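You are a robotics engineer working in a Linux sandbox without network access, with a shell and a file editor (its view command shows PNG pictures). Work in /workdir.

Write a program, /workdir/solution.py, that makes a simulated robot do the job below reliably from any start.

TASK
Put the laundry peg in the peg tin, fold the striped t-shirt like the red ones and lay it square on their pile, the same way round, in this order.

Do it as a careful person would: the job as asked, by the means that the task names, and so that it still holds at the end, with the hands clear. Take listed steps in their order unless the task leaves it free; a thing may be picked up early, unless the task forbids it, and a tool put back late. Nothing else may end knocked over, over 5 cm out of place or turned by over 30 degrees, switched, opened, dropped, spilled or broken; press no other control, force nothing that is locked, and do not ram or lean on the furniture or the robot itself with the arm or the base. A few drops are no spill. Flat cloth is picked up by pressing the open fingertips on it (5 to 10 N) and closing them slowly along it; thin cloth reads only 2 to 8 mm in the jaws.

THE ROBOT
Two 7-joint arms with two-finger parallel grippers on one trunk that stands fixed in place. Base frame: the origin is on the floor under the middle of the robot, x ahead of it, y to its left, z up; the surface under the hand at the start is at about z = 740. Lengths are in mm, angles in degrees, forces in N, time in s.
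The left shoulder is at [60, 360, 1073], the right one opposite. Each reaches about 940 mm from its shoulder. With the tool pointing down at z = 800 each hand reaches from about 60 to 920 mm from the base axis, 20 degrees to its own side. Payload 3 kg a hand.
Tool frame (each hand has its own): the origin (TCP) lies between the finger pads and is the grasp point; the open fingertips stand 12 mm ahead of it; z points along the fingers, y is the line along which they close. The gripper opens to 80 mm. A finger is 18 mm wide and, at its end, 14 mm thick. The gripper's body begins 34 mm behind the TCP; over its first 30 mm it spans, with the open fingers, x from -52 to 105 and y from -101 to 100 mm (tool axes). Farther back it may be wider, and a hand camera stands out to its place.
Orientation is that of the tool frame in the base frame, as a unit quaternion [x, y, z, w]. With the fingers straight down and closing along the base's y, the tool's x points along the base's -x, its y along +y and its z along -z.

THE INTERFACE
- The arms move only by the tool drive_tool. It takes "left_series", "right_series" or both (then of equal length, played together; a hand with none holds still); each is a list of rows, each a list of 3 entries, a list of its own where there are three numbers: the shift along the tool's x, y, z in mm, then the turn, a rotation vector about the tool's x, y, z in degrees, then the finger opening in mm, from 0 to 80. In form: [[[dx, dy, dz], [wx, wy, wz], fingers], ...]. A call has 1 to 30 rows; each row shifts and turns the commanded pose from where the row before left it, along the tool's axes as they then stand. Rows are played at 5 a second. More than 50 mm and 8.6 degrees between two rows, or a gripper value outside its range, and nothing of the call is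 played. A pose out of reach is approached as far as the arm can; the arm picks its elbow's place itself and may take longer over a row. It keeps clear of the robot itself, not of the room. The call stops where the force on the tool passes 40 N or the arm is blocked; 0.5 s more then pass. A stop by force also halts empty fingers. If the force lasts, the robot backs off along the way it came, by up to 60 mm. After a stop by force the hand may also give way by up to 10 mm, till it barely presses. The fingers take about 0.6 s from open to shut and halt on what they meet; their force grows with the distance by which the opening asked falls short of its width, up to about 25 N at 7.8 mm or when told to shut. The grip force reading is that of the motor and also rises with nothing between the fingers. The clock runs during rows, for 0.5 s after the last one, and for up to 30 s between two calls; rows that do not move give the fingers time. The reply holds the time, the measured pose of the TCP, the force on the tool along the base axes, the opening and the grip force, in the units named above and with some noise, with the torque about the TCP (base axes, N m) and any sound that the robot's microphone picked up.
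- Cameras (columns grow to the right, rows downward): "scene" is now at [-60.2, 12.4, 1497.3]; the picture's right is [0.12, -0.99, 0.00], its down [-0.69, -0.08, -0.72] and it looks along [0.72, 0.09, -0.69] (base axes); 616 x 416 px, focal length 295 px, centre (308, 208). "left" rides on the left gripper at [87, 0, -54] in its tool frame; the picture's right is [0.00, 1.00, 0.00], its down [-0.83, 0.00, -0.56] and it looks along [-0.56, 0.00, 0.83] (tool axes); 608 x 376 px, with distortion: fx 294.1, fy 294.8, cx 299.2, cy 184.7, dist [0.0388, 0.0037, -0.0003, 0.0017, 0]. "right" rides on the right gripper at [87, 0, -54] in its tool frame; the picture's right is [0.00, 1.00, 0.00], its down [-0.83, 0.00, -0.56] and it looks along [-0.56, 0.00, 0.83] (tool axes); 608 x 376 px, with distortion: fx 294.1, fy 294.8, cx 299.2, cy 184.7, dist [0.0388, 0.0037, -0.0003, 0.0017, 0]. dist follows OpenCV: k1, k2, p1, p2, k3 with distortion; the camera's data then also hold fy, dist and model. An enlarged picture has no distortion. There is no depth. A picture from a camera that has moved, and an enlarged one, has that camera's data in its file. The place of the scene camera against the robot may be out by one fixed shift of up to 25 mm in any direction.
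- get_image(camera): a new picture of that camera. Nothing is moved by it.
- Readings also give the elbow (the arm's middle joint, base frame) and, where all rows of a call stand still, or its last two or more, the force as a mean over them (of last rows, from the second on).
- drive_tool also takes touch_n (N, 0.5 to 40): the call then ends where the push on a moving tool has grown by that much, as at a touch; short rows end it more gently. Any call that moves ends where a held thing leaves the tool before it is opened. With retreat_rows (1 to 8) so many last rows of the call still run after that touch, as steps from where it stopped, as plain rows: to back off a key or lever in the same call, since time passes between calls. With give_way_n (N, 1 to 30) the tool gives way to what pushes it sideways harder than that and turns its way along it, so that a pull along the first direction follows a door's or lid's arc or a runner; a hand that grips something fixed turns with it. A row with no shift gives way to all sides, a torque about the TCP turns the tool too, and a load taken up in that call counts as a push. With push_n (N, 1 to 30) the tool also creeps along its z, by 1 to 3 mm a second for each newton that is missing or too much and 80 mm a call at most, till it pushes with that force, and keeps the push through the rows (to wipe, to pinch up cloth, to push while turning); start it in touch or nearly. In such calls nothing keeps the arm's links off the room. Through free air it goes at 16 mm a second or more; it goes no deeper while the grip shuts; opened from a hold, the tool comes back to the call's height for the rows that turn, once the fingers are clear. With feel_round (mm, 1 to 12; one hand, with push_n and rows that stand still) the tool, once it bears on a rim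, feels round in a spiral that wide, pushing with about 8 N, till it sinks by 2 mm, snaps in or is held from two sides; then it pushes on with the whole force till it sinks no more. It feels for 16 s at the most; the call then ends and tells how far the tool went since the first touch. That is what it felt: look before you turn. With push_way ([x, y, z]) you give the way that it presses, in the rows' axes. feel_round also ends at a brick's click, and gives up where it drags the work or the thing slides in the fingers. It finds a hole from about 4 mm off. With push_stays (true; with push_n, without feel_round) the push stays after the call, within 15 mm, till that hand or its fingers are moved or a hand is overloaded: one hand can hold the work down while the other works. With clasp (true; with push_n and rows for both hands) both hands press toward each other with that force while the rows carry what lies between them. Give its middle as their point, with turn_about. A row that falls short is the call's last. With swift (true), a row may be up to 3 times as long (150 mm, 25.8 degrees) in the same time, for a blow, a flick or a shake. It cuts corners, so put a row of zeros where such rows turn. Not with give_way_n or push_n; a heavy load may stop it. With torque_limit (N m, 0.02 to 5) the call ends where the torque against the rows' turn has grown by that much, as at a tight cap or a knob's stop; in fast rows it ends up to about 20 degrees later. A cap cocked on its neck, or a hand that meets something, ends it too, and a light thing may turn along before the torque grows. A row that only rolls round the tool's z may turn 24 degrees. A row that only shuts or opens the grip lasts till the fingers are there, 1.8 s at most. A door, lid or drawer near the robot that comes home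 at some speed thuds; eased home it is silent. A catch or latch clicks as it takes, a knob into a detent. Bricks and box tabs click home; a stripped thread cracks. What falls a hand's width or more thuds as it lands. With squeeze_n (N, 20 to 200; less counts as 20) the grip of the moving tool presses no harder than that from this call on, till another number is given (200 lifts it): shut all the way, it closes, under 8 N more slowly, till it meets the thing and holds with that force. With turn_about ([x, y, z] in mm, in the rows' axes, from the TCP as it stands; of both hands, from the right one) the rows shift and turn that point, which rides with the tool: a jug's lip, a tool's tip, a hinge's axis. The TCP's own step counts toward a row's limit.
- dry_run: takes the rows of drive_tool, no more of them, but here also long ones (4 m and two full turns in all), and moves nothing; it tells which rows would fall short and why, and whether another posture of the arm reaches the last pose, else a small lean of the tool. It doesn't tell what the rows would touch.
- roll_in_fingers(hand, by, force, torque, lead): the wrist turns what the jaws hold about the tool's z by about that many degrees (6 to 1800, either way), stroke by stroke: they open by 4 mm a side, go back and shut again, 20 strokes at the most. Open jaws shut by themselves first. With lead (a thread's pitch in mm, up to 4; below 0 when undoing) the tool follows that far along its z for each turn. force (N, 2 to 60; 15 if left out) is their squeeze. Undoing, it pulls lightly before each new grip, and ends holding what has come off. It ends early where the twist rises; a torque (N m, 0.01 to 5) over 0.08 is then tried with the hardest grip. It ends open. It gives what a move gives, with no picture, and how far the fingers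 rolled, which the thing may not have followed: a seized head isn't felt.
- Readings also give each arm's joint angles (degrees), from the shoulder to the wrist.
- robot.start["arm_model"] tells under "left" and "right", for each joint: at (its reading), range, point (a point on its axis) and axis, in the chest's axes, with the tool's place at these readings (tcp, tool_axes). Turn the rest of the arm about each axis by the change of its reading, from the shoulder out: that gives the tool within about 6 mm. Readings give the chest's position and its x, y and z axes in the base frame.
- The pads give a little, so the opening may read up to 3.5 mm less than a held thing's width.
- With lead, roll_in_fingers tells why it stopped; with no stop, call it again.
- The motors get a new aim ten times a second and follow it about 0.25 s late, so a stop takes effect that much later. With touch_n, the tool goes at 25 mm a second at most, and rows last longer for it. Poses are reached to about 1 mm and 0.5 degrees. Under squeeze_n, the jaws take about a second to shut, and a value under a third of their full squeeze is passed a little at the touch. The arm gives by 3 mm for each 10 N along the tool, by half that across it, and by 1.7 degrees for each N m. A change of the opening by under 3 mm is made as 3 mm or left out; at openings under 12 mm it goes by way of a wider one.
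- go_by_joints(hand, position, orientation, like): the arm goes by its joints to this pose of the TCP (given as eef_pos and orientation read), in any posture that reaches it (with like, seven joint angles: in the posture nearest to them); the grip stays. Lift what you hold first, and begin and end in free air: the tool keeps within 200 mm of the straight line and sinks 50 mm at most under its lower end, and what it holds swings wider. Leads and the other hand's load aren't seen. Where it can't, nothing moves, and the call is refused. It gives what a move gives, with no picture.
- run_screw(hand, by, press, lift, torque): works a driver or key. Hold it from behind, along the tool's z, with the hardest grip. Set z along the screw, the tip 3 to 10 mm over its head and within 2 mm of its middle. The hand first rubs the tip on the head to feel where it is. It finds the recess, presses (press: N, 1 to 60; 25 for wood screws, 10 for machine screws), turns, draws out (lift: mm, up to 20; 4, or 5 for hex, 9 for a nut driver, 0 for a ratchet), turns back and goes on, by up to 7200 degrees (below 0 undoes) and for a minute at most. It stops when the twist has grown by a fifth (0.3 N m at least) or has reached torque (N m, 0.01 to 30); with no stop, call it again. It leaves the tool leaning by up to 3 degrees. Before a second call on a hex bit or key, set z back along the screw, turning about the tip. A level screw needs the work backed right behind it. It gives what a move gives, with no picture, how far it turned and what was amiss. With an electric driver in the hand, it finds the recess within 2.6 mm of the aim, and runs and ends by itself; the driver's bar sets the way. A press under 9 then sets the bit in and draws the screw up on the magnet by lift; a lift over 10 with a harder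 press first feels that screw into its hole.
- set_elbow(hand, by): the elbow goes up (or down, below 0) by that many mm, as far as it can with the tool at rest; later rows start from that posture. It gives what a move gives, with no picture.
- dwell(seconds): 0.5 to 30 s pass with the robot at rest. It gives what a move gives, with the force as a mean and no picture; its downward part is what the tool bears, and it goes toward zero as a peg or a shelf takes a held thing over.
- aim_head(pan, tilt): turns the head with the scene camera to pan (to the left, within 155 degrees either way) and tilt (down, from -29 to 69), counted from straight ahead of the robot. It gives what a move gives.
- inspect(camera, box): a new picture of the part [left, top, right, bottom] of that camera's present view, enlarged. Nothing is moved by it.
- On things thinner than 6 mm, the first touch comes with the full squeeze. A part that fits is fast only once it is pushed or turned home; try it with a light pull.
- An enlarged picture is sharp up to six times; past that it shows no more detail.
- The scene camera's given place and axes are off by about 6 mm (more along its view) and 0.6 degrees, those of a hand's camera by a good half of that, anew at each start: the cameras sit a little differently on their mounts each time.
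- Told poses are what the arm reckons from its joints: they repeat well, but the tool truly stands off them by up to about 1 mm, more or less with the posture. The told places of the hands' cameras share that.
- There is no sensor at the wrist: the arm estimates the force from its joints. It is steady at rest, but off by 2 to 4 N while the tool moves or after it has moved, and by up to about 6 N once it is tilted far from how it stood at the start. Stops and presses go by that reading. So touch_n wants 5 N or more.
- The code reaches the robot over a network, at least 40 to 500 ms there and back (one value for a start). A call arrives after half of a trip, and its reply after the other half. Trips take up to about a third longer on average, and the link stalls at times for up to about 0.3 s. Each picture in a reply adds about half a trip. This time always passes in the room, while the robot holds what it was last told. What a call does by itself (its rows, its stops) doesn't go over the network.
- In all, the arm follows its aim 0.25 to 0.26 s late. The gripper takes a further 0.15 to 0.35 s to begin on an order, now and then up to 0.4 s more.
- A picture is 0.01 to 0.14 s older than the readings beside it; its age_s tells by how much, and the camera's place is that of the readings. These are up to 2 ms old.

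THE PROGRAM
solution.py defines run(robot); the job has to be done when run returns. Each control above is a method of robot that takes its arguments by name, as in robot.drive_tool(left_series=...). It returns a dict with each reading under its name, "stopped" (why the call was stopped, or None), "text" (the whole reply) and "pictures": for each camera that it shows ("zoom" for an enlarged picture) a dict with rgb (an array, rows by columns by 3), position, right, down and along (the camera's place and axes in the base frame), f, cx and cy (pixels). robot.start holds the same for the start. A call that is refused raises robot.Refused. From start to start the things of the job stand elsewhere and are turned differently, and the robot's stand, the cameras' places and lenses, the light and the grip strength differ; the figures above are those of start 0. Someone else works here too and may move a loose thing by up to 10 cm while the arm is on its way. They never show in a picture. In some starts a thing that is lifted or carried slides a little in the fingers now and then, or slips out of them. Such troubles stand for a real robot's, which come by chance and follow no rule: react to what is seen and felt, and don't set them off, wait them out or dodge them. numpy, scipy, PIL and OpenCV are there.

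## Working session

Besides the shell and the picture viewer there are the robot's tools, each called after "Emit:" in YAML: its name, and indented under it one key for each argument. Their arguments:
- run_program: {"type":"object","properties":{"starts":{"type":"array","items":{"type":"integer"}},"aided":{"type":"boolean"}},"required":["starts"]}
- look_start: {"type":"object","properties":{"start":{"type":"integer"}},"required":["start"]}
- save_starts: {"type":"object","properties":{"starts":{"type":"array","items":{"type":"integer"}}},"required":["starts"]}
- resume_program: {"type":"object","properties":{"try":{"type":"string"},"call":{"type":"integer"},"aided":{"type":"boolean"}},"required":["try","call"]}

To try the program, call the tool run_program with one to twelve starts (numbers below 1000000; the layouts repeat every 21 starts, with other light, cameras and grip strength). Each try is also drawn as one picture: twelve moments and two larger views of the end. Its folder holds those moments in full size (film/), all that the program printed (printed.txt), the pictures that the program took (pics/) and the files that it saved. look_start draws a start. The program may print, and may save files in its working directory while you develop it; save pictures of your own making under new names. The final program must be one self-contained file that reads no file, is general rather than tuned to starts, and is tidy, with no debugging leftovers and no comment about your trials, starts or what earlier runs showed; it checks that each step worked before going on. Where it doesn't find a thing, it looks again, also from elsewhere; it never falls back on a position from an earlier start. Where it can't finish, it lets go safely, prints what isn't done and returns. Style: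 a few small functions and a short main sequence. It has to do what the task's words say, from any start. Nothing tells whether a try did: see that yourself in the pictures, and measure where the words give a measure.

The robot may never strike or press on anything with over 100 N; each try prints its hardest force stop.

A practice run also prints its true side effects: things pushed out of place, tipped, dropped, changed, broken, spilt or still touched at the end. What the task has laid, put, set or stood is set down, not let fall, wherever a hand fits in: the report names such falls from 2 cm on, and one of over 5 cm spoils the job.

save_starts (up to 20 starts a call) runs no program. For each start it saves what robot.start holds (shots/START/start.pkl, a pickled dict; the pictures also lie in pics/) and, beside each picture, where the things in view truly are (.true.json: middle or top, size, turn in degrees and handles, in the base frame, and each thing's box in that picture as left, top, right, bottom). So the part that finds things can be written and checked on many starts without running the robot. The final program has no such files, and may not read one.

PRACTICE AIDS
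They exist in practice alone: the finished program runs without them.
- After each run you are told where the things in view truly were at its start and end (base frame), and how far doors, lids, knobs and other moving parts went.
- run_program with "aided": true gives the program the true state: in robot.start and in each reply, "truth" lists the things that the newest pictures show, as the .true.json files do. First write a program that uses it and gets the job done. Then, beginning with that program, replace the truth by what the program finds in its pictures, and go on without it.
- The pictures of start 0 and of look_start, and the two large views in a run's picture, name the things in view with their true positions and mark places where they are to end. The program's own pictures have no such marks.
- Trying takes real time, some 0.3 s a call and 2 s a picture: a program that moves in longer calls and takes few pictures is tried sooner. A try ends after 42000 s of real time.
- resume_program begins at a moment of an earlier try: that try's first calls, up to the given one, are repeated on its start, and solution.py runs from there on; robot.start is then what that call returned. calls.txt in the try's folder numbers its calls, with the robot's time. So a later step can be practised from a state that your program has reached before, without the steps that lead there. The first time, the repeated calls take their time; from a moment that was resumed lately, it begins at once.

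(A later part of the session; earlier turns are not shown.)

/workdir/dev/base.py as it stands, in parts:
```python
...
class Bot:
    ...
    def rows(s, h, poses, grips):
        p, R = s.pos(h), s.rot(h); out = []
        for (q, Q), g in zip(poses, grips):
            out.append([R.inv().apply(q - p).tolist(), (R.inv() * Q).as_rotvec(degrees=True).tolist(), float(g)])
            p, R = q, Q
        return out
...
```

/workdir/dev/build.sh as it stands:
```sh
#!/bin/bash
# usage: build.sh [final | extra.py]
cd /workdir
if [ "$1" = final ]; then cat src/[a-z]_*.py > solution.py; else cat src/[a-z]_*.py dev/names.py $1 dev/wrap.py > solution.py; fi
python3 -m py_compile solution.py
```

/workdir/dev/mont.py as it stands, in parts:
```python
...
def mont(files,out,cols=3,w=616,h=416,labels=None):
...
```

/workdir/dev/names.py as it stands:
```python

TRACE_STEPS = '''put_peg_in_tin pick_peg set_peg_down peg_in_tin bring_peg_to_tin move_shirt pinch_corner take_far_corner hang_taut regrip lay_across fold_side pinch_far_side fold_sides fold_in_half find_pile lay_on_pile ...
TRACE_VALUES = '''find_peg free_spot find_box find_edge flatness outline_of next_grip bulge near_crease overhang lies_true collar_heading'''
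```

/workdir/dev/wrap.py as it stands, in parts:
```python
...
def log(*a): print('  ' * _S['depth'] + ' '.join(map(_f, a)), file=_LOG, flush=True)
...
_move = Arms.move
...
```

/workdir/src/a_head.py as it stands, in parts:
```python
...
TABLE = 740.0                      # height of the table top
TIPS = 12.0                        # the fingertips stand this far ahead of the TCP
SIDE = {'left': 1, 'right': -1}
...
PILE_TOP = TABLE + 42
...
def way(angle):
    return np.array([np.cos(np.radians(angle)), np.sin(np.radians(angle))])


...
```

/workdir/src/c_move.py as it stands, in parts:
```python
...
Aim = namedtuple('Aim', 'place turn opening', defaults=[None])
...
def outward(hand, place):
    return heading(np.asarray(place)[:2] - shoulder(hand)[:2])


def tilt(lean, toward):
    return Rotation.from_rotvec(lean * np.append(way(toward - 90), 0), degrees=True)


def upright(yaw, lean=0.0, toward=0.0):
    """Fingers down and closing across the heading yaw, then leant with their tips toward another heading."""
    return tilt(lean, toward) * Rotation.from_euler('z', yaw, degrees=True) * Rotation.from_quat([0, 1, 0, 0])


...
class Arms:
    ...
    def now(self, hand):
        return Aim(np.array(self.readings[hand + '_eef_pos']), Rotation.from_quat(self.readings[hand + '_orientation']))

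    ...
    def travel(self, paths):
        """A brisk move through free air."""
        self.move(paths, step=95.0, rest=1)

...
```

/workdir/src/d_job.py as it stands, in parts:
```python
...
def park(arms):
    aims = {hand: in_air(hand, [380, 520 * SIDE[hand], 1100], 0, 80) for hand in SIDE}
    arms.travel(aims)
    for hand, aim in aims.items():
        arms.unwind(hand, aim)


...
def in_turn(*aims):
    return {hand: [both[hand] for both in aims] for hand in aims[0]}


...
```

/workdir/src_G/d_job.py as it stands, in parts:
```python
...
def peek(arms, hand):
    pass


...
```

View /workdir/pics/end.png

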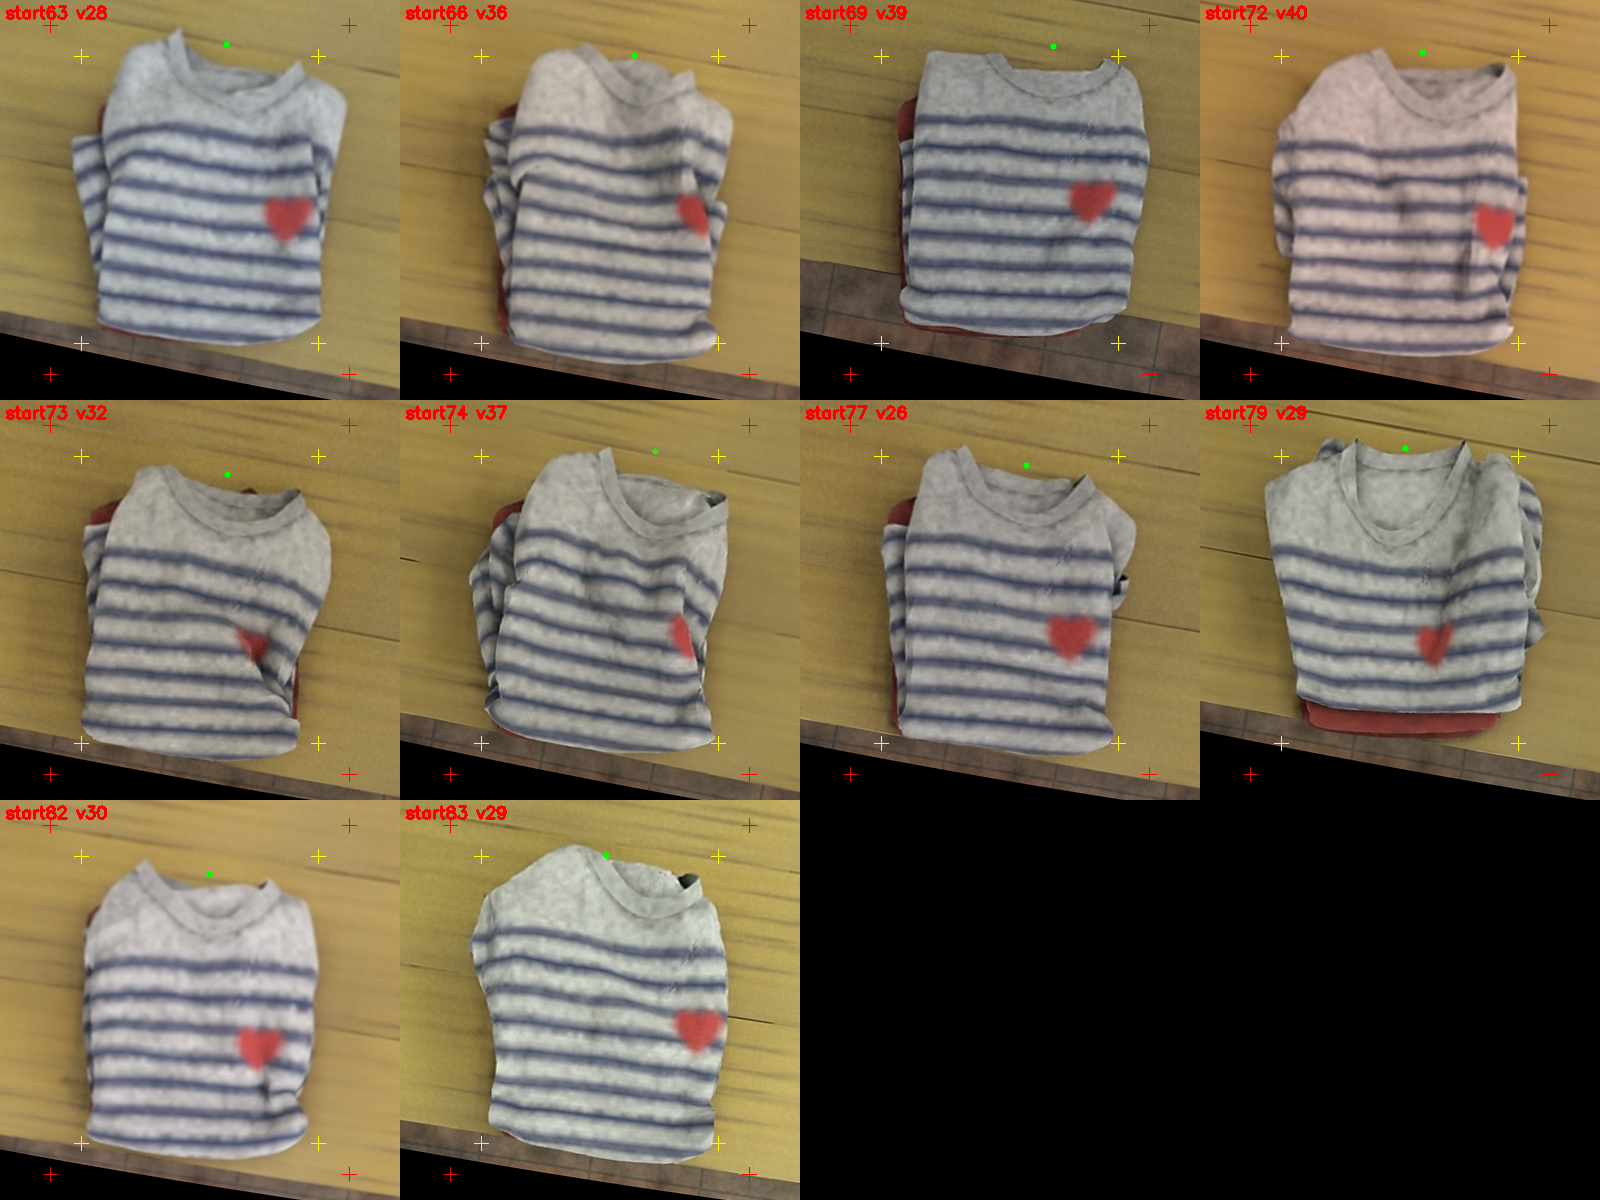

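```bash
cd /workdir && for n in 63 66 69 72 73 74 77 79 82 83; do echo == $n; awk '/> carry_to_pile/{p=1} /> square_up/{p=0} p' runs/028_start$n/log.txt | grep -v "truth" | grep -E "outline|push_n|pinch_right_end|SHORT|^    #[0-9]+ t[0-9.]+ r[0-9]+ L" | cut -c1-230 | head -9; done
```

```text
== 63
    < outline_of ([618.4, 76.3],214.00,190.00,90.00)
    > pinch_right_end . . [..] ([618.4, 76.3],214.00,190.00,90.00) left 26 19
      #121 t243.3 r4815 push_n L[691,-4,761] F[-1,1,8] w6.2 g32 q[7,70,37,61,-32,68,41] R[546,-1,760] F[0,-2,1] w6.5 g14 q[41,39,-4,125,5,-4,4] 
    < pinch_right_end {l:[692.4, -4.7],r:[542.4, -4.7]}
    #122 t249.1 r5137 L[756,-147,1000] F[-2,-2,0] w5.7 g31 q[60,63,-48,53,50,53,119] R[784,-293,1003] F[-1,-1,1] w6.0 g13 q[-38,50,58,80,-27,66,-115] 
    #124 t252.6 r5329 L[549,-183,812] F[0,-2,1] w5.7 g31 q[100,72,-60,95,90,35,99] R[573,-331,814] F[1,0,0] w6.2 g13 q[-62,41,54,136,-38,20,-113] 
    #126 t255.1 r5437 L[518,-189,924] F[-1,1,0] w25.7 g0 q[100,57,-66,96,77,59,108] R[545,-336,924] F[-1,-2,0] w26.3 g0 q[-87,32,84,140,-26,39,-116] 
== 66
    < outline_of ([618.1, 63.5],223.18,182.83,97.59)
    > pinch_right_end . . [..] ([618.1, 63.5],223.18,182.83,97.59) left 26 19
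      #172 t416.5 r9279 push_n L[703,-12,760] F[1,0,8] w6.5 g24 q[8,70,36,62,-33,64,50] R[560,-29,756] F[0,1,4] w6.3 g24 q[32,39,5,124,26,-4,-30] 
    < pinch_right_end {l:[703.1, -10.2],r:[554.9, -34.1]}
    #173 t423.2 r9440 L[759,-140,1009] F[0,-1,0] w5.2 g24 q[60,65,-54,50,55,59,118] R[783,-288,1013] F[-1,3,-1] w5.9 g24 q[-20,37,30,80,-2,63,-127] 
    #175 t427.3 r9525 L[541,-179,813] F[1,1,2] w5.1 g24 q[97,66,-54,97,85,29,98] R[566,-328,812] F[0,2,1] w6.0 g24 q[-41,27,39,139,9,15,-147] 
    #177 t430.2 r9584 L[510,-186,924] F[0,1,2] w26.1 g0 q[98,51,-61,98,71,54,109] R[536,-333,923] F[-2,1,0] w26.0 g0 q[-62,3,62,142,23,36,-150] 
== 69
    < outline_of ([655.3, 71.3],219.15,204.37,91.19)
    > pinch_right_end . . [..] ([655.3, 71.3],219.15,204.37,91.19) left 26 19
      #166 t317.7 r7321 push_n L[729,-10,761] F[-1,2,4] w4.1 g38 q[18,68,18,59,-18,57,38] R[583,-14,763] F[0,1,6] w4.6 g38 q[36,40,-2,120,9,0,-6] 
    < pinch_right_end {l:[728.2, -9.1],r:[578.3, -15.0]}
    #167 t323.3 r7617 L[767,-143,1005] F[1,0,-1] w3.2 g38 q[56,60,-40,54,43,49,118] R[790,-291,1007] F[0,1,0] w4.1 g38 q[-32,45,48,78,-17,65,-118] 
    #169 t326.6 r7776 L[551,-178,812] F[0,-1,1] w3.1 g38 q[92,62,-48,95,79,26,98] R[575,-327,813] F[2,2,2] w4.1 g38 q[-54,35,48,137,-21,17,-123] 
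    #171 t329.1 r7869 L[522,-182,924] F[1,2,-2] w24.1 g0 q[93,47,-55,98,66,50,109] R[544,-330,923] F[1,1,-1] w23.9 g0 q[-84,23,82,141,-11,35,-125] 
== 72
    < outline_of ([629.6, 83.4],218.78,184.19,96.71)
    > pinch_right_end . . [..] ([629.6, 83.4],218.78,184.19,96.71) left 26 19
      #170 t346.8 r6609 push_n L[710,11,760] F[1,-3,7] w6.2 g34 q[15,66,19,62,-13,62,40] R[568,-7,759] F[1,-1,2] w5.5 g33 q[31,40,3,122,-1,-2,-5] 
    < pinch_right_end {l:[711.8, 13.1],r:[563.5, -10.2]}
    #171 t352.6 r6849 L[752,-146,1003] F[2,-3,-1] w5.5 g34 q[60,64,-52,52,53,57,118] R[777,-294,1008] F[0,2,-1] w5.2 g34 q[-39,48,58,82,-25,65,-115] 
    #173 t356.1 r6975 L[539,-181,812] F[1,-3,-2] w5.5 g34 q[98,66,-54,96,84,29,100] R[564,-332,813] F[2,2,0] w5.2 g34 q[-63,39,54,138,-36,19,-114] 
    #175 t359.1 r7074 L[508,-189,924] F[2,-2,-2] w25.5 g0 q[98,50,-60,99,71,53,109] R[534,-336,924] F[0,0,0] w25.2 g0 q[-90,31,86,142,-25,38,-116] 
== 73
    < outline_of ([615.7, 65.3],208.00,182.58,90.00)
    > pinch_right_end . . [..] ([615.7, 65.3],208.00,182.58,90.00) left 26 19
      #146 t351.9 r7815 push_n L[690,-11,759] F[0,1,7] w6.5 g32 q[9,71,36,60,-30,68,41] R[547,-10,759] F[0,1,2] w11.4 g1 q[40,38,-4,126,4,-4,3] 
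    < pinch_right_end {l:[692.4, -10.7],r:[542.4, -12.7]}
    #148 t359.5 r8153 L[753,-148,994] F[1,0,0] w5.7 g33 q[60,66,-53,51,54,58,119] R[780,-293,996] F[0,2,0] w4.9 g33 q[-40,51,60,81,-29,66,-114] 
    #150 t363.6 r8314 L[550,-182,813] F[2,0,1] w5.7 g33 q[89,59,-43,96,71,21,103] R[575,-330,814] F[-1,3,0] w4.9 g33 q[-63,43,55,135,-40,22,-112] 
    #152 t366.9 r8393 L[519,-188,923] F[1,0,0] w25.8 g0 q[90,44,-50,98,62,47,112] R[546,-335,924] F[0,1,0] w25.8 g0 q[-87,34,84,139,-29,40,-114] 
== 74
    < outline_of ([622.3, 63.4],215.29,191.82,91.47)
    > pinch_right_end . . [..] ([622.3, 63.4],215.29,191.82,91.47) left 26 19
      #169 t370.8 r8046 push_n L[699,-16,759] F[0,0,8] w3.8 g34 q[18,66,19,62,-16,61,37] R[556,-18,759] F[3,1,4] w6.9 g34 q[39,39,-3,125,8,-4,-2] 
    < pinch_right_end {l:[700.5, -15.8],r:[550.6, -18.7]}
    #170 t376.7 r8265 L[754,-144,1000] F[0,1,0] w2.9 g34 q[60,65,-53,51,54,58,118] R[782,-290,1004] F[1,2,-1] w6.7 g34 q[-37,48,56,80,-24,66,-116] 
    #172 t380.5 r8398 L[545,-181,812] F[0,0,-2] w2.7 g34 q[98,68,-56,96,86,31,100] R[570,-330,813] F[2,5,1] w6.7 g34 q[-60,39,53,137,-34,19,-116] 
    #174 t383.3 r8486 L[513,-188,924] F[0,2,0] w26.9 g0 q[98,53,-62,98,73,56,109] R[541,-335,923] F[0,0,0] w26.7 g0 q[-88,30,84,141,-23,38,-118] 
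== 77
    < outline_of ([624.7, 73.3],209.69,179.01,92.60)
    > pinch_right_end . . [..] ([624.7, 73.3],209.69,179.01,92.60) left 26 19
      #111 t232.2 r4589 push_n L[704,0,759] F[-1,2,5] w5.6 g26 q[8,71,35,60,-31,67,43] R[562,-5,756] F[1,-2,6] w6.2 g26 q[39,40,-2,122,12,-2,-8] 
    < pinch_right_end {l:[706.9, 0.6],r:[557.2, -8.6]}
    #112 t238.0 r4902 L[750,-145,996] F[0,-1,0] w5.0 g25 q[61,68,-60,49,61,63,119] R[780,-291,995] F[-1,1,-2] w5.9 g25 q[-34,45,49,81,-18,64,-120] 
    #114 t241.6 r5136 L[545,-182,812] F[0,-3,0] w5.0 g26 q[94,64,-49,96,79,25,101] R[572,-332,811] F[0,4,0] w5.9 g26 q[-56,36,49,137,-23,17,-125] 
    #116 t245.0 r5279 L[518,-190,923] F[0,2,-1] w26.0 g0 q[95,49,-57,97,68,52,111] R[544,-336,924] F[-1,0,0] w25.8 g0 q[-85,23,82,140,-12,36,-127] 
== 79
    < outline_of ([603.7, 50.0],213.64,197.22,84.29)
    > pinch_right_end . . [..] ([603.7, 50.0],213.64,197.22,84.29) right 26 19
      #134 t293.8 r7099 push_n L[528,-27,762] F[2,-2,6] w2.3 g45 q[19,41,14,117,-68,7,59] R[671,-38,765] F[-2,-4,6] w5.3 g45 q[18,60,10,69,1,69,30] 
    < pinch_right_end {r:[673.3, -38.0],l:[524.0, -23.5]}
    #135 t299.7 r7519 L[754,-146,1001] F[0,0,-1] w1.9 g45 q[4,71,65,53,-44,53,-69] R[779,-293,1001] F[0,0,0] w4.6 g45 q[2,38,-2,75,22,73,73] 
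    #137 t303.3 r7835 L[545,-180,812] F[0,-1,0] w1.9 g45 q[7,60,47,94,-67,34,-28] R[571,-329,812] F[1,2,0] w4.6 g45 q[-13,22,17,136,69,17,13] 
    #139 t306.2 r7919 L[515,-188,924] F[1,0,0] w25.1 g0 q[-8,57,64,104,-54,31,-37] R[540,-336,924] F[0,0,2] w24.3 g0 q[-11,4,9,137,27,46,58] 
== 82
    < outline_of ([630.2, 56.1],206.53,183.36,87.88)
    > pinch_right_end . . [..] ([630.2, 56.1],206.53,183.36,87.88) left 26 19
      #131 t319.8 r6420 push_n L[701,-24,759] F[0,-1,6] w6.1 g30 q[9,72,37,60,-37,64,42] R[558,-16,759] F[-1,1,4] w5.8 g30 q[40,39,-4,124,5,-4,4] 
    < pinch_right_end {l:[702.6, -23.7],r:[552.7, -18.8]}
    #132 t325.8 r6709 L[754,-145,993] F[0,-3,1] w5.2 g30 q[59,64,-48,52,50,56,119] R[778,-292,995] F[-1,3,-2] w5.6 g29 q[-39,50,58,82,-27,65,-114] 
    #134 t329.8 r6885 L[550,-181,812] F[2,-1,2] w5.2 g30 q[85,56,-38,96,68,18,102] R[575,-328,813] F[0,3,2] w5.6 g30 q[-61,41,54,135,-38,20,-112] 
    #136 t333.1 r6977 L[523,-183,924] F[-2,0,0] w25.2 g0 q[86,41,-45,98,57,44,113] R[546,-332,924] F[0,2,-1] w25.6 g0 q[-86,33,83,140,-27,38,-115] 
== 83
    < outline_of ([618.7, 60.0],218.00,182.00,90.00)
    > pinch_right_end . . [..] ([618.7, 60.0],218.00,182.00,90.00) left 26 19
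      #128 t298.1 r6313 push_n L[690,-22,759] F[1,0,7] w5.5 g25 q[10,72,36,59,-32,68,41] R[547,-18,756] F[-1,-2,4] w5.2 g25 q[39,38,-4,126,-2,-5,9] 
    < pinch_right_end {l:[692.4, -23.0],r:[542.4, -21.0]}
    #129 t304.1 r6561 L[753,-148,1003] F[0,0,-1] w4.8 g25 q[60,65,-52,50,54,58,119] R[779,-293,1008] F[-1,0,-2] w4.4 g25 q[-41,52,63,81,-31,68,-112] 
    #131 t308.3 r6753 L[540,-181,812] F[1,-2,0] w4.8 g25 q[96,64,-51,97,82,26,98] R[565,-330,812] F[-1,0,-1] w4.4 g25 q[-66,44,56,136,-46,22,-108] 
    #133 t312.1 r6874 L[511,-188,923] F[0,0,-1] w24.8 g0 q[96,48,-57,98,68,51,110] R[535,-335,924] F[-2,-1,-3] w24.4 g0 q[-90,37,86,141,-34,40,-110] 
```

```bash
cd /workdir && cat dev/mont.py; python3 dev/mont.py peek 4 400 $(for n in 63 66 69 73 74 82; do ls runs/028_start$n/*peek*.png | tail -2; done)
```

```text
import sys,cv2,numpy as np,os
def mont(files,out,cols=3,w=616,h=416,labels=None):
    ims=[]
    for i,f in enumerate(files):
        im=cv2.imread(f) if isinstance(f,str) else f.copy()
        s=min(w/im.shape[1],h/im.shape[0]); im=cv2.resize(im,None,fx=s,fy=s,interpolation=cv2.INTER_CUBIC if s>1 else cv2.INTER_AREA)
        c=np.zeros((h,w,3),np.uint8); c[:im.shape[0],:im.shape[1]]=im[:h,:w]
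        lab=labels[i] if labels else (os.path.basename(f)[:-4] if isinstance(f,str) else '')
        cv2.putText(c,lab,(5,18),0,0.55,(0,0,255),2); ims.append(c)
    while len(ims)%cols: ims.append(np.zeros((h,w,3),np.uint8))
    cv2.imwrite(out,np.vstack([np.hstack(ims[i:i+cols]) for i in range(0,len(ims),cols)]))
if __name__=='__main__':
    mont(sys.argv[4:],'/workdir/pics/'+sys.argv[1]+'.png',int(sys.argv[2]),int(sys.argv[3]),int(int(sys.argv[3])*0.675))
```

```bash
cd /workdir && python3 - <<'E'
import sys,glob; sys.path.insert(0,'dev')
from mont import mont
fs=[f for n in (63,66,69,73,74,82) for f in sorted(glob.glob(f'runs/028_start{n}/*peek*.png'))[-2:]]
mont(fs,'pics/peek.png',4,450,420,[f.split('/')[1][4:]+f.split('/')[2][4:-4] for f in fs])
E
```

```text
(no output)
```

View /workdir/pics/peek.png

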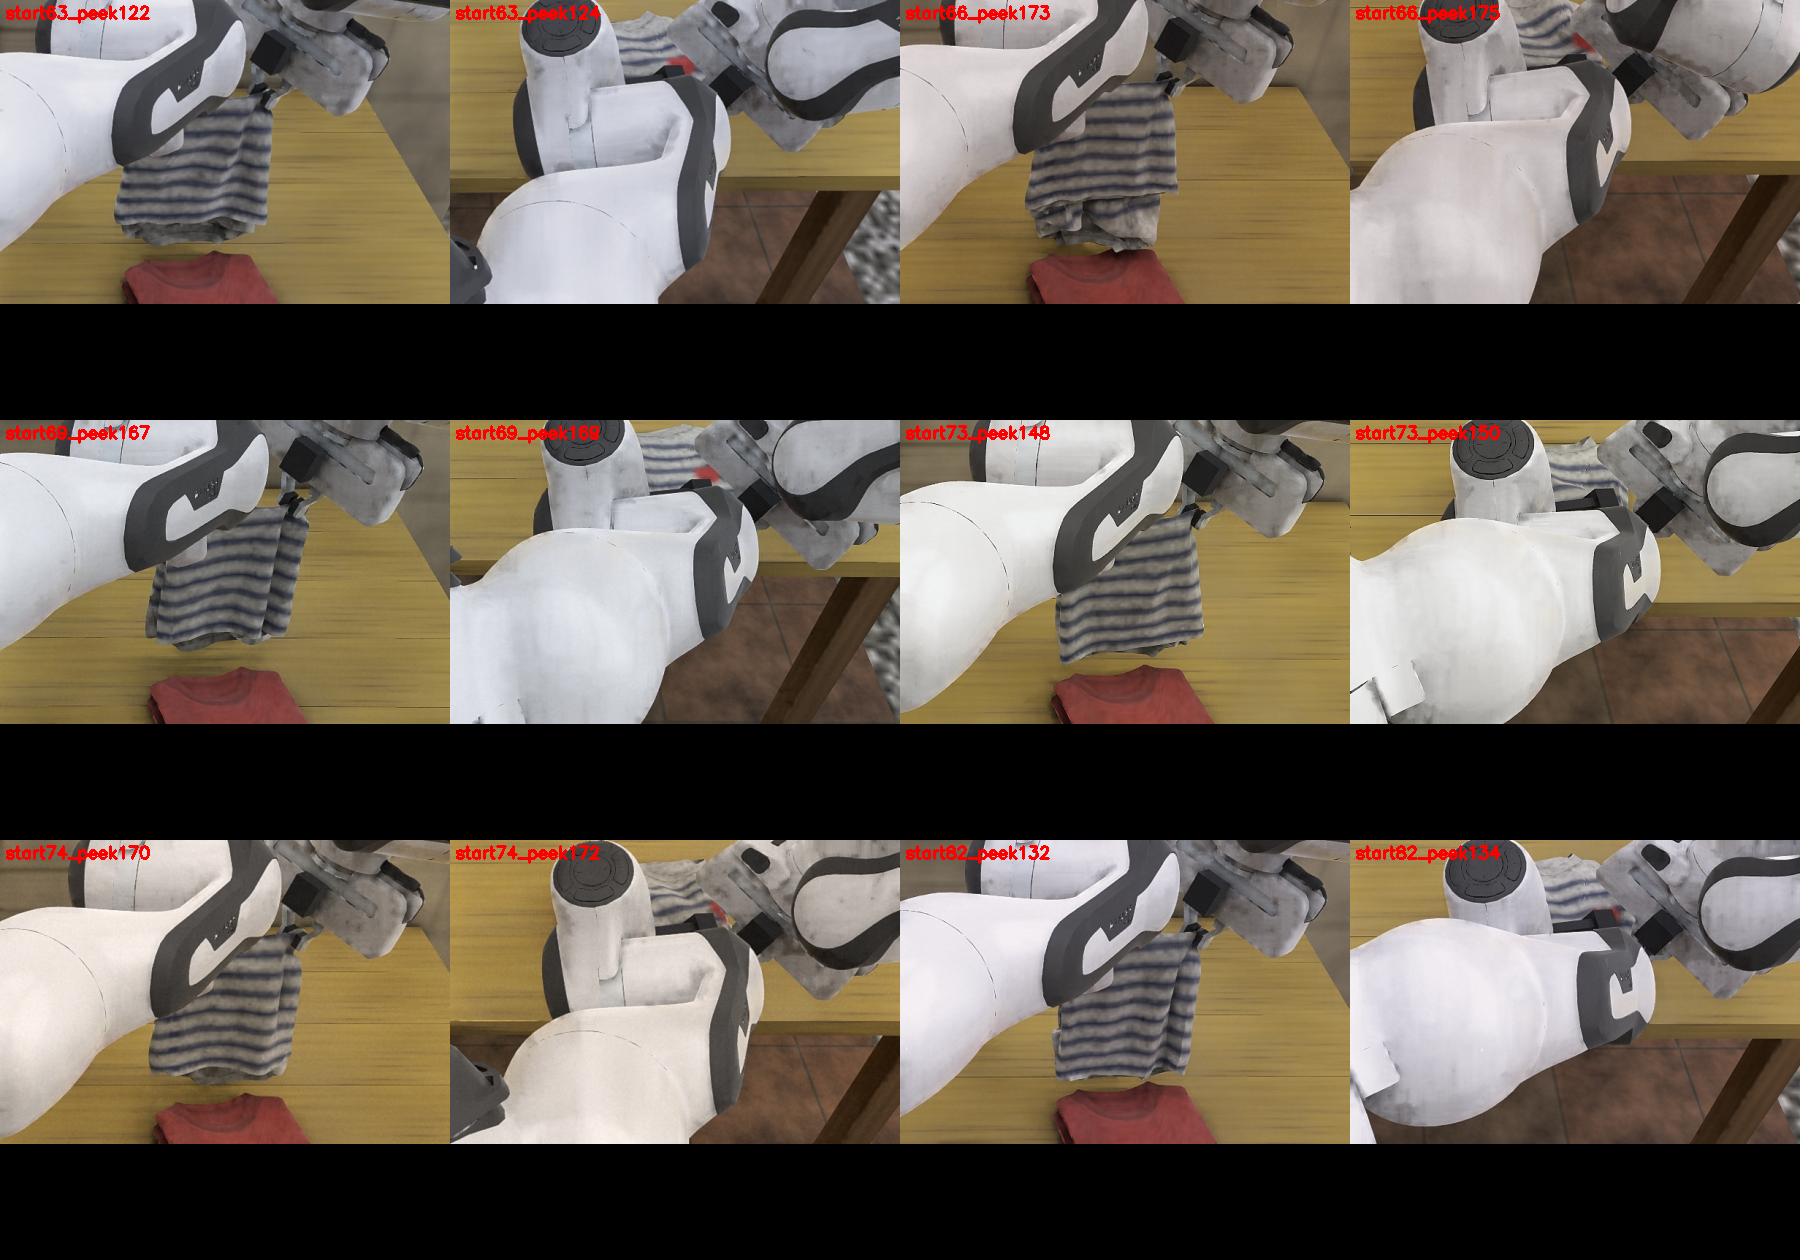

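```bash
cd /workdir && for d in $(ls -d runs/0[0-2]*_start* | awk -F_ '!s[$1]++'); do echo "--- $d: $(grep -c side_by_side $d/solution.py 2>/dev/null)"; done | tr '\n' ' '; echo; for r in 012 014 016 018 020 022 024; do f=$(ls runs/${r}_start*/solution.py 2>/dev/null | head -1); [ -n "$f" ] && { echo "=== $f"; grep -A12 "^def side_by_side" $f | cut -c1-170 | head -14; }; done | head -90
```

```text
--- runs/003_start6:  --- runs/004_start0: 0 --- runs/005_start12: 0 --- runs/006_start0: 0 --- runs/008_start0: 0 --- runs/009_start0: 0 --- runs/010_start0: 0 --- runs/011_start0: 0 --- runs/012_start0: 0 --- runs/013_start0: 0 --- runs/014_start0: 0 --- runs/015_start0: 5 --- runs/016_start16: 5 --- runs/017_start0: 5 --- runs/018_start0: 4 --- runs/019_start21: 3 --- runs/020_start0: 3 --- runs/021_start106: 4 --- runs/022_start26: 4 --- runs/023_start0: 4 --- runs/024_start3: 4 --- runs/025_start4: 6 --- runs/026_start0: 6 --- runs/027_start0: 4 --- runs/028_start63: 4 --- runs/029_start0: 4 
=== runs/012_start0/solution.py
=== runs/014_start0/solution.py
=== runs/016_start16/solution.py
def side_by_side(far, places):
    """Both hands close together, leaning away from each other; the far one has its camera toward the other."""
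    near = OTHER[far]
    axis = heading(places[far] - places[near])
    duck = np.clip((places[near][2] - 830) / 5, 0, DUCK)        # the near wrist has to pass under the far arm
    leans = {far: [(apart, 0) for apart in range(-20, 0, 2)] + [(0, lean) for lean in range(0, 76, 2)],
             near: [(20, lean) for lean in np.arange(duck, 76, 2)]}
    return {hand: first_in_reach(hand, (Aim(places[hand], tilt(lean, outward(hand, places[hand])) * upright(yaw, apart, yaw))
                                        for apart, lean in leans[hand]), 702)
            for hand, yaw in ((far, axis), (near, axis + 30 * SIDE[far]))}


DUCK = 30
=== runs/018_start0/solution.py
def side_by_side(far, places):
    """Both hands close together, leaning away from each other; the far one has its camera toward the other."""
    near = OTHER[far]
    axis = heading(places[far] - places[near])
    duck = np.clip((places[near][2] - 830) / 5, 0, 15)          # the near wrist has to pass under the far arm
    leans = {far: [(apart, 0) for apart in range(-20, 0, 2)] + [(0, lean) for lean in range(0, 76, 2)],
             near: [(20, lean) for lean in np.arange(duck, 76, 2)]}
    return {hand: first_in_reach(hand, (Aim(places[hand], tilt(lean, outward(hand, places[hand])) * upright(yaw, apart, yaw))
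                                        for apart, lean in leans[hand]), 702)
            for hand, yaw in ((far, axis), (near, axis + 30 * SIDE[far]))}


def farthest_x(hand, y, radius):
=== runs/020_start0/solution.py
def side_by_side(far, places):
    """Both hands close together, leaning away from each other; the far one has its camera toward the other."""
    near = OTHER[far]
    axis = heading(places[far] - places[near])
    duck = np.clip((places[near][2] - 830) / 5, 0, 15)          # the near wrist has to pass under the far arm
    leans = {far: [(apart, 0) for apart in range(-20, 0, 2)] + [(0, lean) for lean in range(0, 76, 2)],
             near: [(20, lean) for lean in np.arange(duck, 76, 2)]}
    return {hand: first_in_reach(hand, (Aim(places[hand], tilt(lean, outward(hand, places[hand])) * upright(yaw, apart, yaw))
                                        for apart, lean in leans[hand]), 702)
            for hand, yaw in ((far, axis), (near, axis + 30 * SIDE[far]))}


def farthest_x(hand, y, radius):
=== runs/022_start26/solution.py
def side_by_side(far, places):
    """Both hands close together, leaning away from each other; the far one has its camera toward the other."""
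    near = OTHER[far]
    axis = heading(places[far] - places[near])
    duck = np.clip((places[near][2] - 830) / 5, 0, 15)          # the near wrist has to pass under the far arm
    leans = {far: [(apart, 0) for apart in range(-20, 0, 2)] + [(0, lean) for lean in range(0, 76, 2)],
             near: [(20, lean) for lean in np.arange(duck, 76, 2)]}
    return {hand: first_in_reach(hand, (Aim(places[hand], tilt(lean, outward(hand, places[hand])) * upright(yaw, apart, yaw))
                                        for apart, lean in leans[hand]), 702)
            for hand, yaw in ((far, axis), (near, axis + 30 * SIDE[far]))}


def farthest_x(hand, y, radius):
=== runs/024_start3/solution.py
def side_by_side(far, places):
    """Both hands close together, leaning away from each other; the far one has its camera toward the other."""
    near = OTHER[far]
    axis = heading(places[far] - places[near])
    duck = np.clip((places[near][2] - 830) / 5, 0, 15)          # the near wrist has to pass under the far arm
    leans = {far: [(apart, 0) for apart in range(-20, 0, 2)] + [(0, lean) for lean in range(0, 76, 2)],
             near: [(20, lean) for lean in np.arange(duck, 76, 2)]}
    return {hand: first_in_reach(hand, (Aim(places[hand], tilt(lean, outward(hand, places[hand])) * upright(yaw, apart, yaw))
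                                        for apart, lean in leans[hand]), 702)
            for hand, yaw in ((far, axis), (near, axis + 30 * SIDE[far]))}


def farthest_x(hand, y, radius):
```

```bash
cd /workdir && grep -A14 "^def side_by_side" runs/015_start0/solution.py | cut -c1-170; echo; awk '/^def dev_run/,/development logging/' runs/015_start0/solution.py | head -60; grep -h -i "variant" runs/015_start0/log.txt runs/015_start0/printed.txt | head -40 | cut -c1-240; awk '/^def dev_run/,/development logging/' runs/014_start0/solution.py | head -50
```

```text
def side_by_side(far, places):
    """Both hands close together, leaning away from each other; the far one has its camera toward the other."""
    near = OTHER[far]
    axis = heading(places[far] - places[near])
    duck = np.clip((places[near][2] - 830) / 5, 0, DUCK)        # the near wrist has to pass under the far arm
    leans = {far: [(apart, 0) for apart in range(-20, 0, 2)] + [(0, lean) for lean in range(0, 76, 2)],
             near: [(20, lean) for lean in np.arange(duck, 76, 2)]}
    return {hand: first_in_reach(hand, (Aim(places[hand], tilt(lean, outward(hand, places[hand])) * upright(yaw, apart, yaw))
                                        for apart, lean in leans[hand]), 702)
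            for hand, yaw in ((far, axis), (near, axis + 30 * SIDE[far]))}


DUCK = 30



def dev_run(robot):
    arms = Arms(robot)
    (pile_test if _N in (3, 16) else hands_test if _N in (5, 6) else pinch_test)(arms)


# ================= development logging =================
def dev_run(robot):
    arms = Arms(robot)
    (pile_test if _N in (0, 2, 15, 7) else hands_test)(arms)


# ================= development logging =================
```

```bash
cd /workdir && cat > dev/x2.py <<'E'

import os, time, re
_N = int(os.getcwd().split('start')[-1].split('_')[0]) if 'start' in os.getcwd() else 0
REAL = 1500
class Dry(Arms):
    def __init__(self, arms):
        self.robot, self.readings, self.opening = arms.robot, dict(arms.readings), dict(arms.opening)
        self.rows = {h: [] for h in SIDE}
    def call(self, control, **kw):
        for h in SIDE:
            a = self.now(h); p, t = a.place, a.turn
            for r in kw[h + '_series']:
                p = p + t.apply(r[0]); t = t * Rotation.from_rotvec(r[1], degrees=True)
                self.rows[h].append(r)
            self.readings[h + '_eef_pos'] = p; self.readings[h + '_orientation'] = t.as_quat()
        return {'stopped': None}
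    def move(self, paths, step=47, **o): return _move(self, paths, step=step, **o)
    def ask(self):
        keep = [i for i in range(len(self.rows['left'])) if max(np.abs(self.rows[h][i][:2]).max() for h in SIDE) > 0.01]
        r = self.robot.dry_run(**{h + '_series': [self.rows[h][i] for i in keep][:30] for h in SIDE})
        return len(keep), re.sub(r'; (no clear|another) posture[^)]*|hand would fall short|\(1 is at the shoulder\)', '', r['text'][:900].replace('\n', ' | '))
def dev_run(robot):
    arms = Arms(robot)
    x, y = ((624, -130), (652, -80), (624, -44), (652, -20))[_N % 4]
    for out in (180, 0):
        park(arms)
        def pose(middle, axis, z, lean=0, duck=0, skew=0, apart=20, far_apart=0):
            L, R = (np.append(middle + s * 75 * way(axis), z + TIPS) for s in (1, -1))
            t = tilt(lean, axis - 90)
            return {'left': Aim(L, t * upright(axis - out, -far_apart, axis), 41), 'right': Aim(R, tilt(duck, outward('right', R)) * t * upright(axis + skew, apart, axis + skew), 41)}
        start = np.array([x, y + 30.]); pile = np.array([min(x + 12, 650), min(-240, y + 4 - 175)])
        first = pose(start, 0, TABLE + 140)
        arms.travel({'left': [Aim(first['left'].place + [-100, 250, 100], upright(-out / 2)), first['left']._replace(place=first['left'].place + [0, 130, 0])],
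                     'right': first['right']._replace(place=first['right'].place + [0, -130, 0])})
        end = pile - 80 * way(10); hang = 188; top = end + (hang + 25) * way(10)
        for kw, duck in ((dict(), 15), (dict(), 0), (dict(apart=26), 8), (dict(skew=12), 12), (dict(apart=14, far_apart=6), 15)):
            d = Dry(arms)
            over = lambda run, up, lean: pose(end + run * way(10), 100, PILE_TOP + up, lean, **kw)
            d.move(in_turn(pose(start, 0, TABLE + 70, **kw), pose(start, 0, TABLE + 8, **kw), pose(start + [0, 30], 0, TABLE + 100, duck=duck / 3, **kw), pose(start + [0, 30], 25, TABLE + 195, duck=duck, **kw),
                   pose(0.75 * start + 0.25 * top, 55, PILE_TOP + hang + 30, 10, duck=duck, **kw), over(hang + 25, hang + 27, 35 if y > -100 else 45), over(hang - 8, hang - 20, 30), over(hang / 2, hang / 2 - 8, 20), over(0, 18, 20), over(-30, 130, 0)), step=70)
            log('VARIANT', x, y, out, str(kw), duck, *d.ask())
E
dev/build.sh dev/x2.py
```

```text
(no output)
```

Emit:
run_program:
  starts: [0,1,2,3]
  aided: true

```text
start 0: the program ran to its end; ended at 13 s after 14 calls; force stops 0; side effects: none; picture: runs/030_start0/film.png
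truly, at the start (base frame, mm): laundry peg middle [622.0, -131.0, 748.0], turned -34.0 degrees; tin top [740.0, 400.0, 744.0], turned 0.0 degrees; striped t-shirt middle [801.0, 102.0, 762.0], its own corners (two of the hem, then the upper outer ends) [[752.0, 74.0, 743.0], [804.0, 108.0, 742.0], [839.0, 43.0, 741.0], [747.0, 212.0, 742.0]], the middle of its top edge [843.0, 141.0, 742.0], 22% lying open; folded red t-shirt middle [763.0, -341.0, 771.0], turned -64.0 degrees; folded red t-shirt middle [760.0, -341.0, 750.0], turned -67.0 degrees; peg tin middle [740.0, 400.0, 757.0], turned 0.0 degrees
truly, at the end (base frame, mm): laundry peg middle [622.0, -131.0, 748.0], turned -34.0 degrees; tin top [740.0, 400.0, 744.0], turned 0.0 degrees; striped t-shirt middle [801.0, 102.0, 762.0], its own corners (two of the hem, then the upper outer ends) [[752.0, 74.0, 743.0], [804.0, 108.0, 742.0], [839.0, 43.0, 741.0], [747.0, 212.0, 742.0]], the middle of its top edge [843.0, 141.0, 742.0], 22% lying open; folded red t-shirt middle [763.0, -341.0, 771.0], turned -64.0 degrees; folded red t-shirt middle [760.0, -341.0, 750.0], turned -67.0 degrees; peg tin middle [740.0, 400.0, 757.0], turned 0.0 degrees
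sim time 11.9

start 1: the program ran to its end; ended at 25 s after 21 calls; force stops 0; side effects: none; picture: runs/030_start1/film.png
truly, at the start (base frame, mm): laundry peg middle [690.0, -282.0, 748.0], turned -3.0 degrees; tin top [740.0, 250.0, 744.0], turned 0.0 degrees; striped t-shirt middle [721.0, -50.0, 762.0], its own corners (two of the hem, then the upper outer ends) [[670.0, -72.0, 743.0], [725.0, -44.0, 742.0], [752.0, -112.0, 741.0], [679.0, 66.0, 742.0]], the middle of its top edge [767.0, -15.0, 742.0], 22% lying open; peg tin middle [740.0, 250.0, 757.0], turned 0.0 degrees; folded red t-shirt middle [835.0, -435.0, 771.0], turned -78.0 degrees; folded red t-shirt middle [834.0, -426.0, 750.0], turned -80.0 degrees
truly, at the end (base frame, mm): laundry peg middle [690.0, -282.0, 748.0], turned -3.0 degrees; tin top [740.0, 250.0, 744.0], turned 0.0 degrees; striped t-shirt middle [721.0, -50.0, 762.0], its own corners (two of the hem, then the upper outer ends) [[670.0, -72.0, 743.0], [725.0, -44.0, 742.0], [752.0, -112.0, 741.0], [679.0, 66.0, 742.0]], the middle of its top edge [767.0, -15.0, 742.0], 22% lying open; peg tin middle [740.0, 250.0, 757.0], turned 0.0 degrees; folded red t-shirt middle [834.0, -426.0, 750.0], turned -80.0 degrees; folded red t-shirt middle [835.0, -435.0, 771.0], turned -78.0 degrees
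sim time 24.2

start 2: the program ran to its end; ended at 23 s after 21 calls; force stops 0; side effects: none; picture: runs/030_start2/film.png
truly, at the start (base frame, mm): laundry peg middle [671.0, -228.0, 748.0], turned -78.0 degrees; tin top [740.0, 250.0, 744.0], turned 0.0 degrees; striped t-shirt middle [708.0, -57.0, 762.0], its own corners (two of the hem, then the upper outer ends) [[653.0, -63.0, 743.0], [714.0, -53.0, 742.0], [720.0, -126.0, 741.0], [703.0, 66.0, 742.0]], the middle of its top edge [763.0, -39.0, 742.0], 22% lying open; peg tin middle [740.0, 250.0, 757.0], turned 0.0 degrees; folded red t-shirt middle [773.0, -421.0, 771.0], turned -74.0 degrees; folded red t-shirt middle [771.0, -413.0, 750.0], turned -77.0 degrees
truly, at the end (base frame, mm): laundry peg middle [671.0, -228.0, 748.0], turned -78.0 degrees; tin top [740.0, 250.0, 744.0], turned 0.0 degrees; striped t-shirt middle [708.0, -57.0, 762.0], its own corners (two of the hem, then the upper outer ends) [[653.0, -63.0, 743.0], [714.0, -53.0, 742.0], [720.0, -126.0, 741.0], [703.0, 66.0, 742.0]], the middle of its top edge [763.0, -39.0, 742.0], 22% lying open; peg tin middle [740.0, 250.0, 757.0], turned 0.0 degrees; folded red t-shirt middle [773.0, -421.0, 771.0], turned -74.0 degrees; folded red t-shirt middle [771.0, -413.0, 750.0], turned -77.0 degrees
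sim time 22.5

start 3: the program ran to its end; ended at 24 s after 21 calls; force stops 0; side effects: none; picture: runs/030_start3/film.png
truly, at the start (base frame, mm): laundry peg middle [604.0, -82.0, 748.0], turned 130.0 degrees; tin top [740.0, 350.0, 744.0], turned 0.0 degrees; striped t-shirt middle [737.0, 79.0, 762.0], its own corners (two of the hem, then the upper outer ends) [[695.0, 44.0, 743.0], [740.0, 86.0, 742.0], [785.0, 28.0, 741.0], [665.0, 179.0, 742.0]], the middle of its top edge [773.0, 125.0, 742.0], 22% lying open; peg tin middle [740.0, 350.0, 757.0], turned 0.0 degrees
truly, at the end (base frame, mm): laundry peg middle [604.0, -82.0, 748.0], turned 130.0 degrees; tin top [740.0, 350.0, 744.0], turned 0.0 degrees; striped t-shirt middle [737.0, 79.0, 762.0], its own corners (two of the hem, then the upper outer ends) [[695.0, 44.0, 743.0], [740.0, 86.0, 742.0], [785.0, 28.0, 741.0], [665.0, 179.0, 742.0]], the middle of its top edge [773.0, 125.0, 742.0], 22% lying open; peg tin middle [740.0, 350.0, 757.0], turned 0.0 degrees; folded red t-shirt middle [868.0, -380.0, 750.0], turned -121.0 degrees; folded red t-shirt middle [869.0, -389.0, 771.0], turned -118.0 degrees
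sim time 22.6
```

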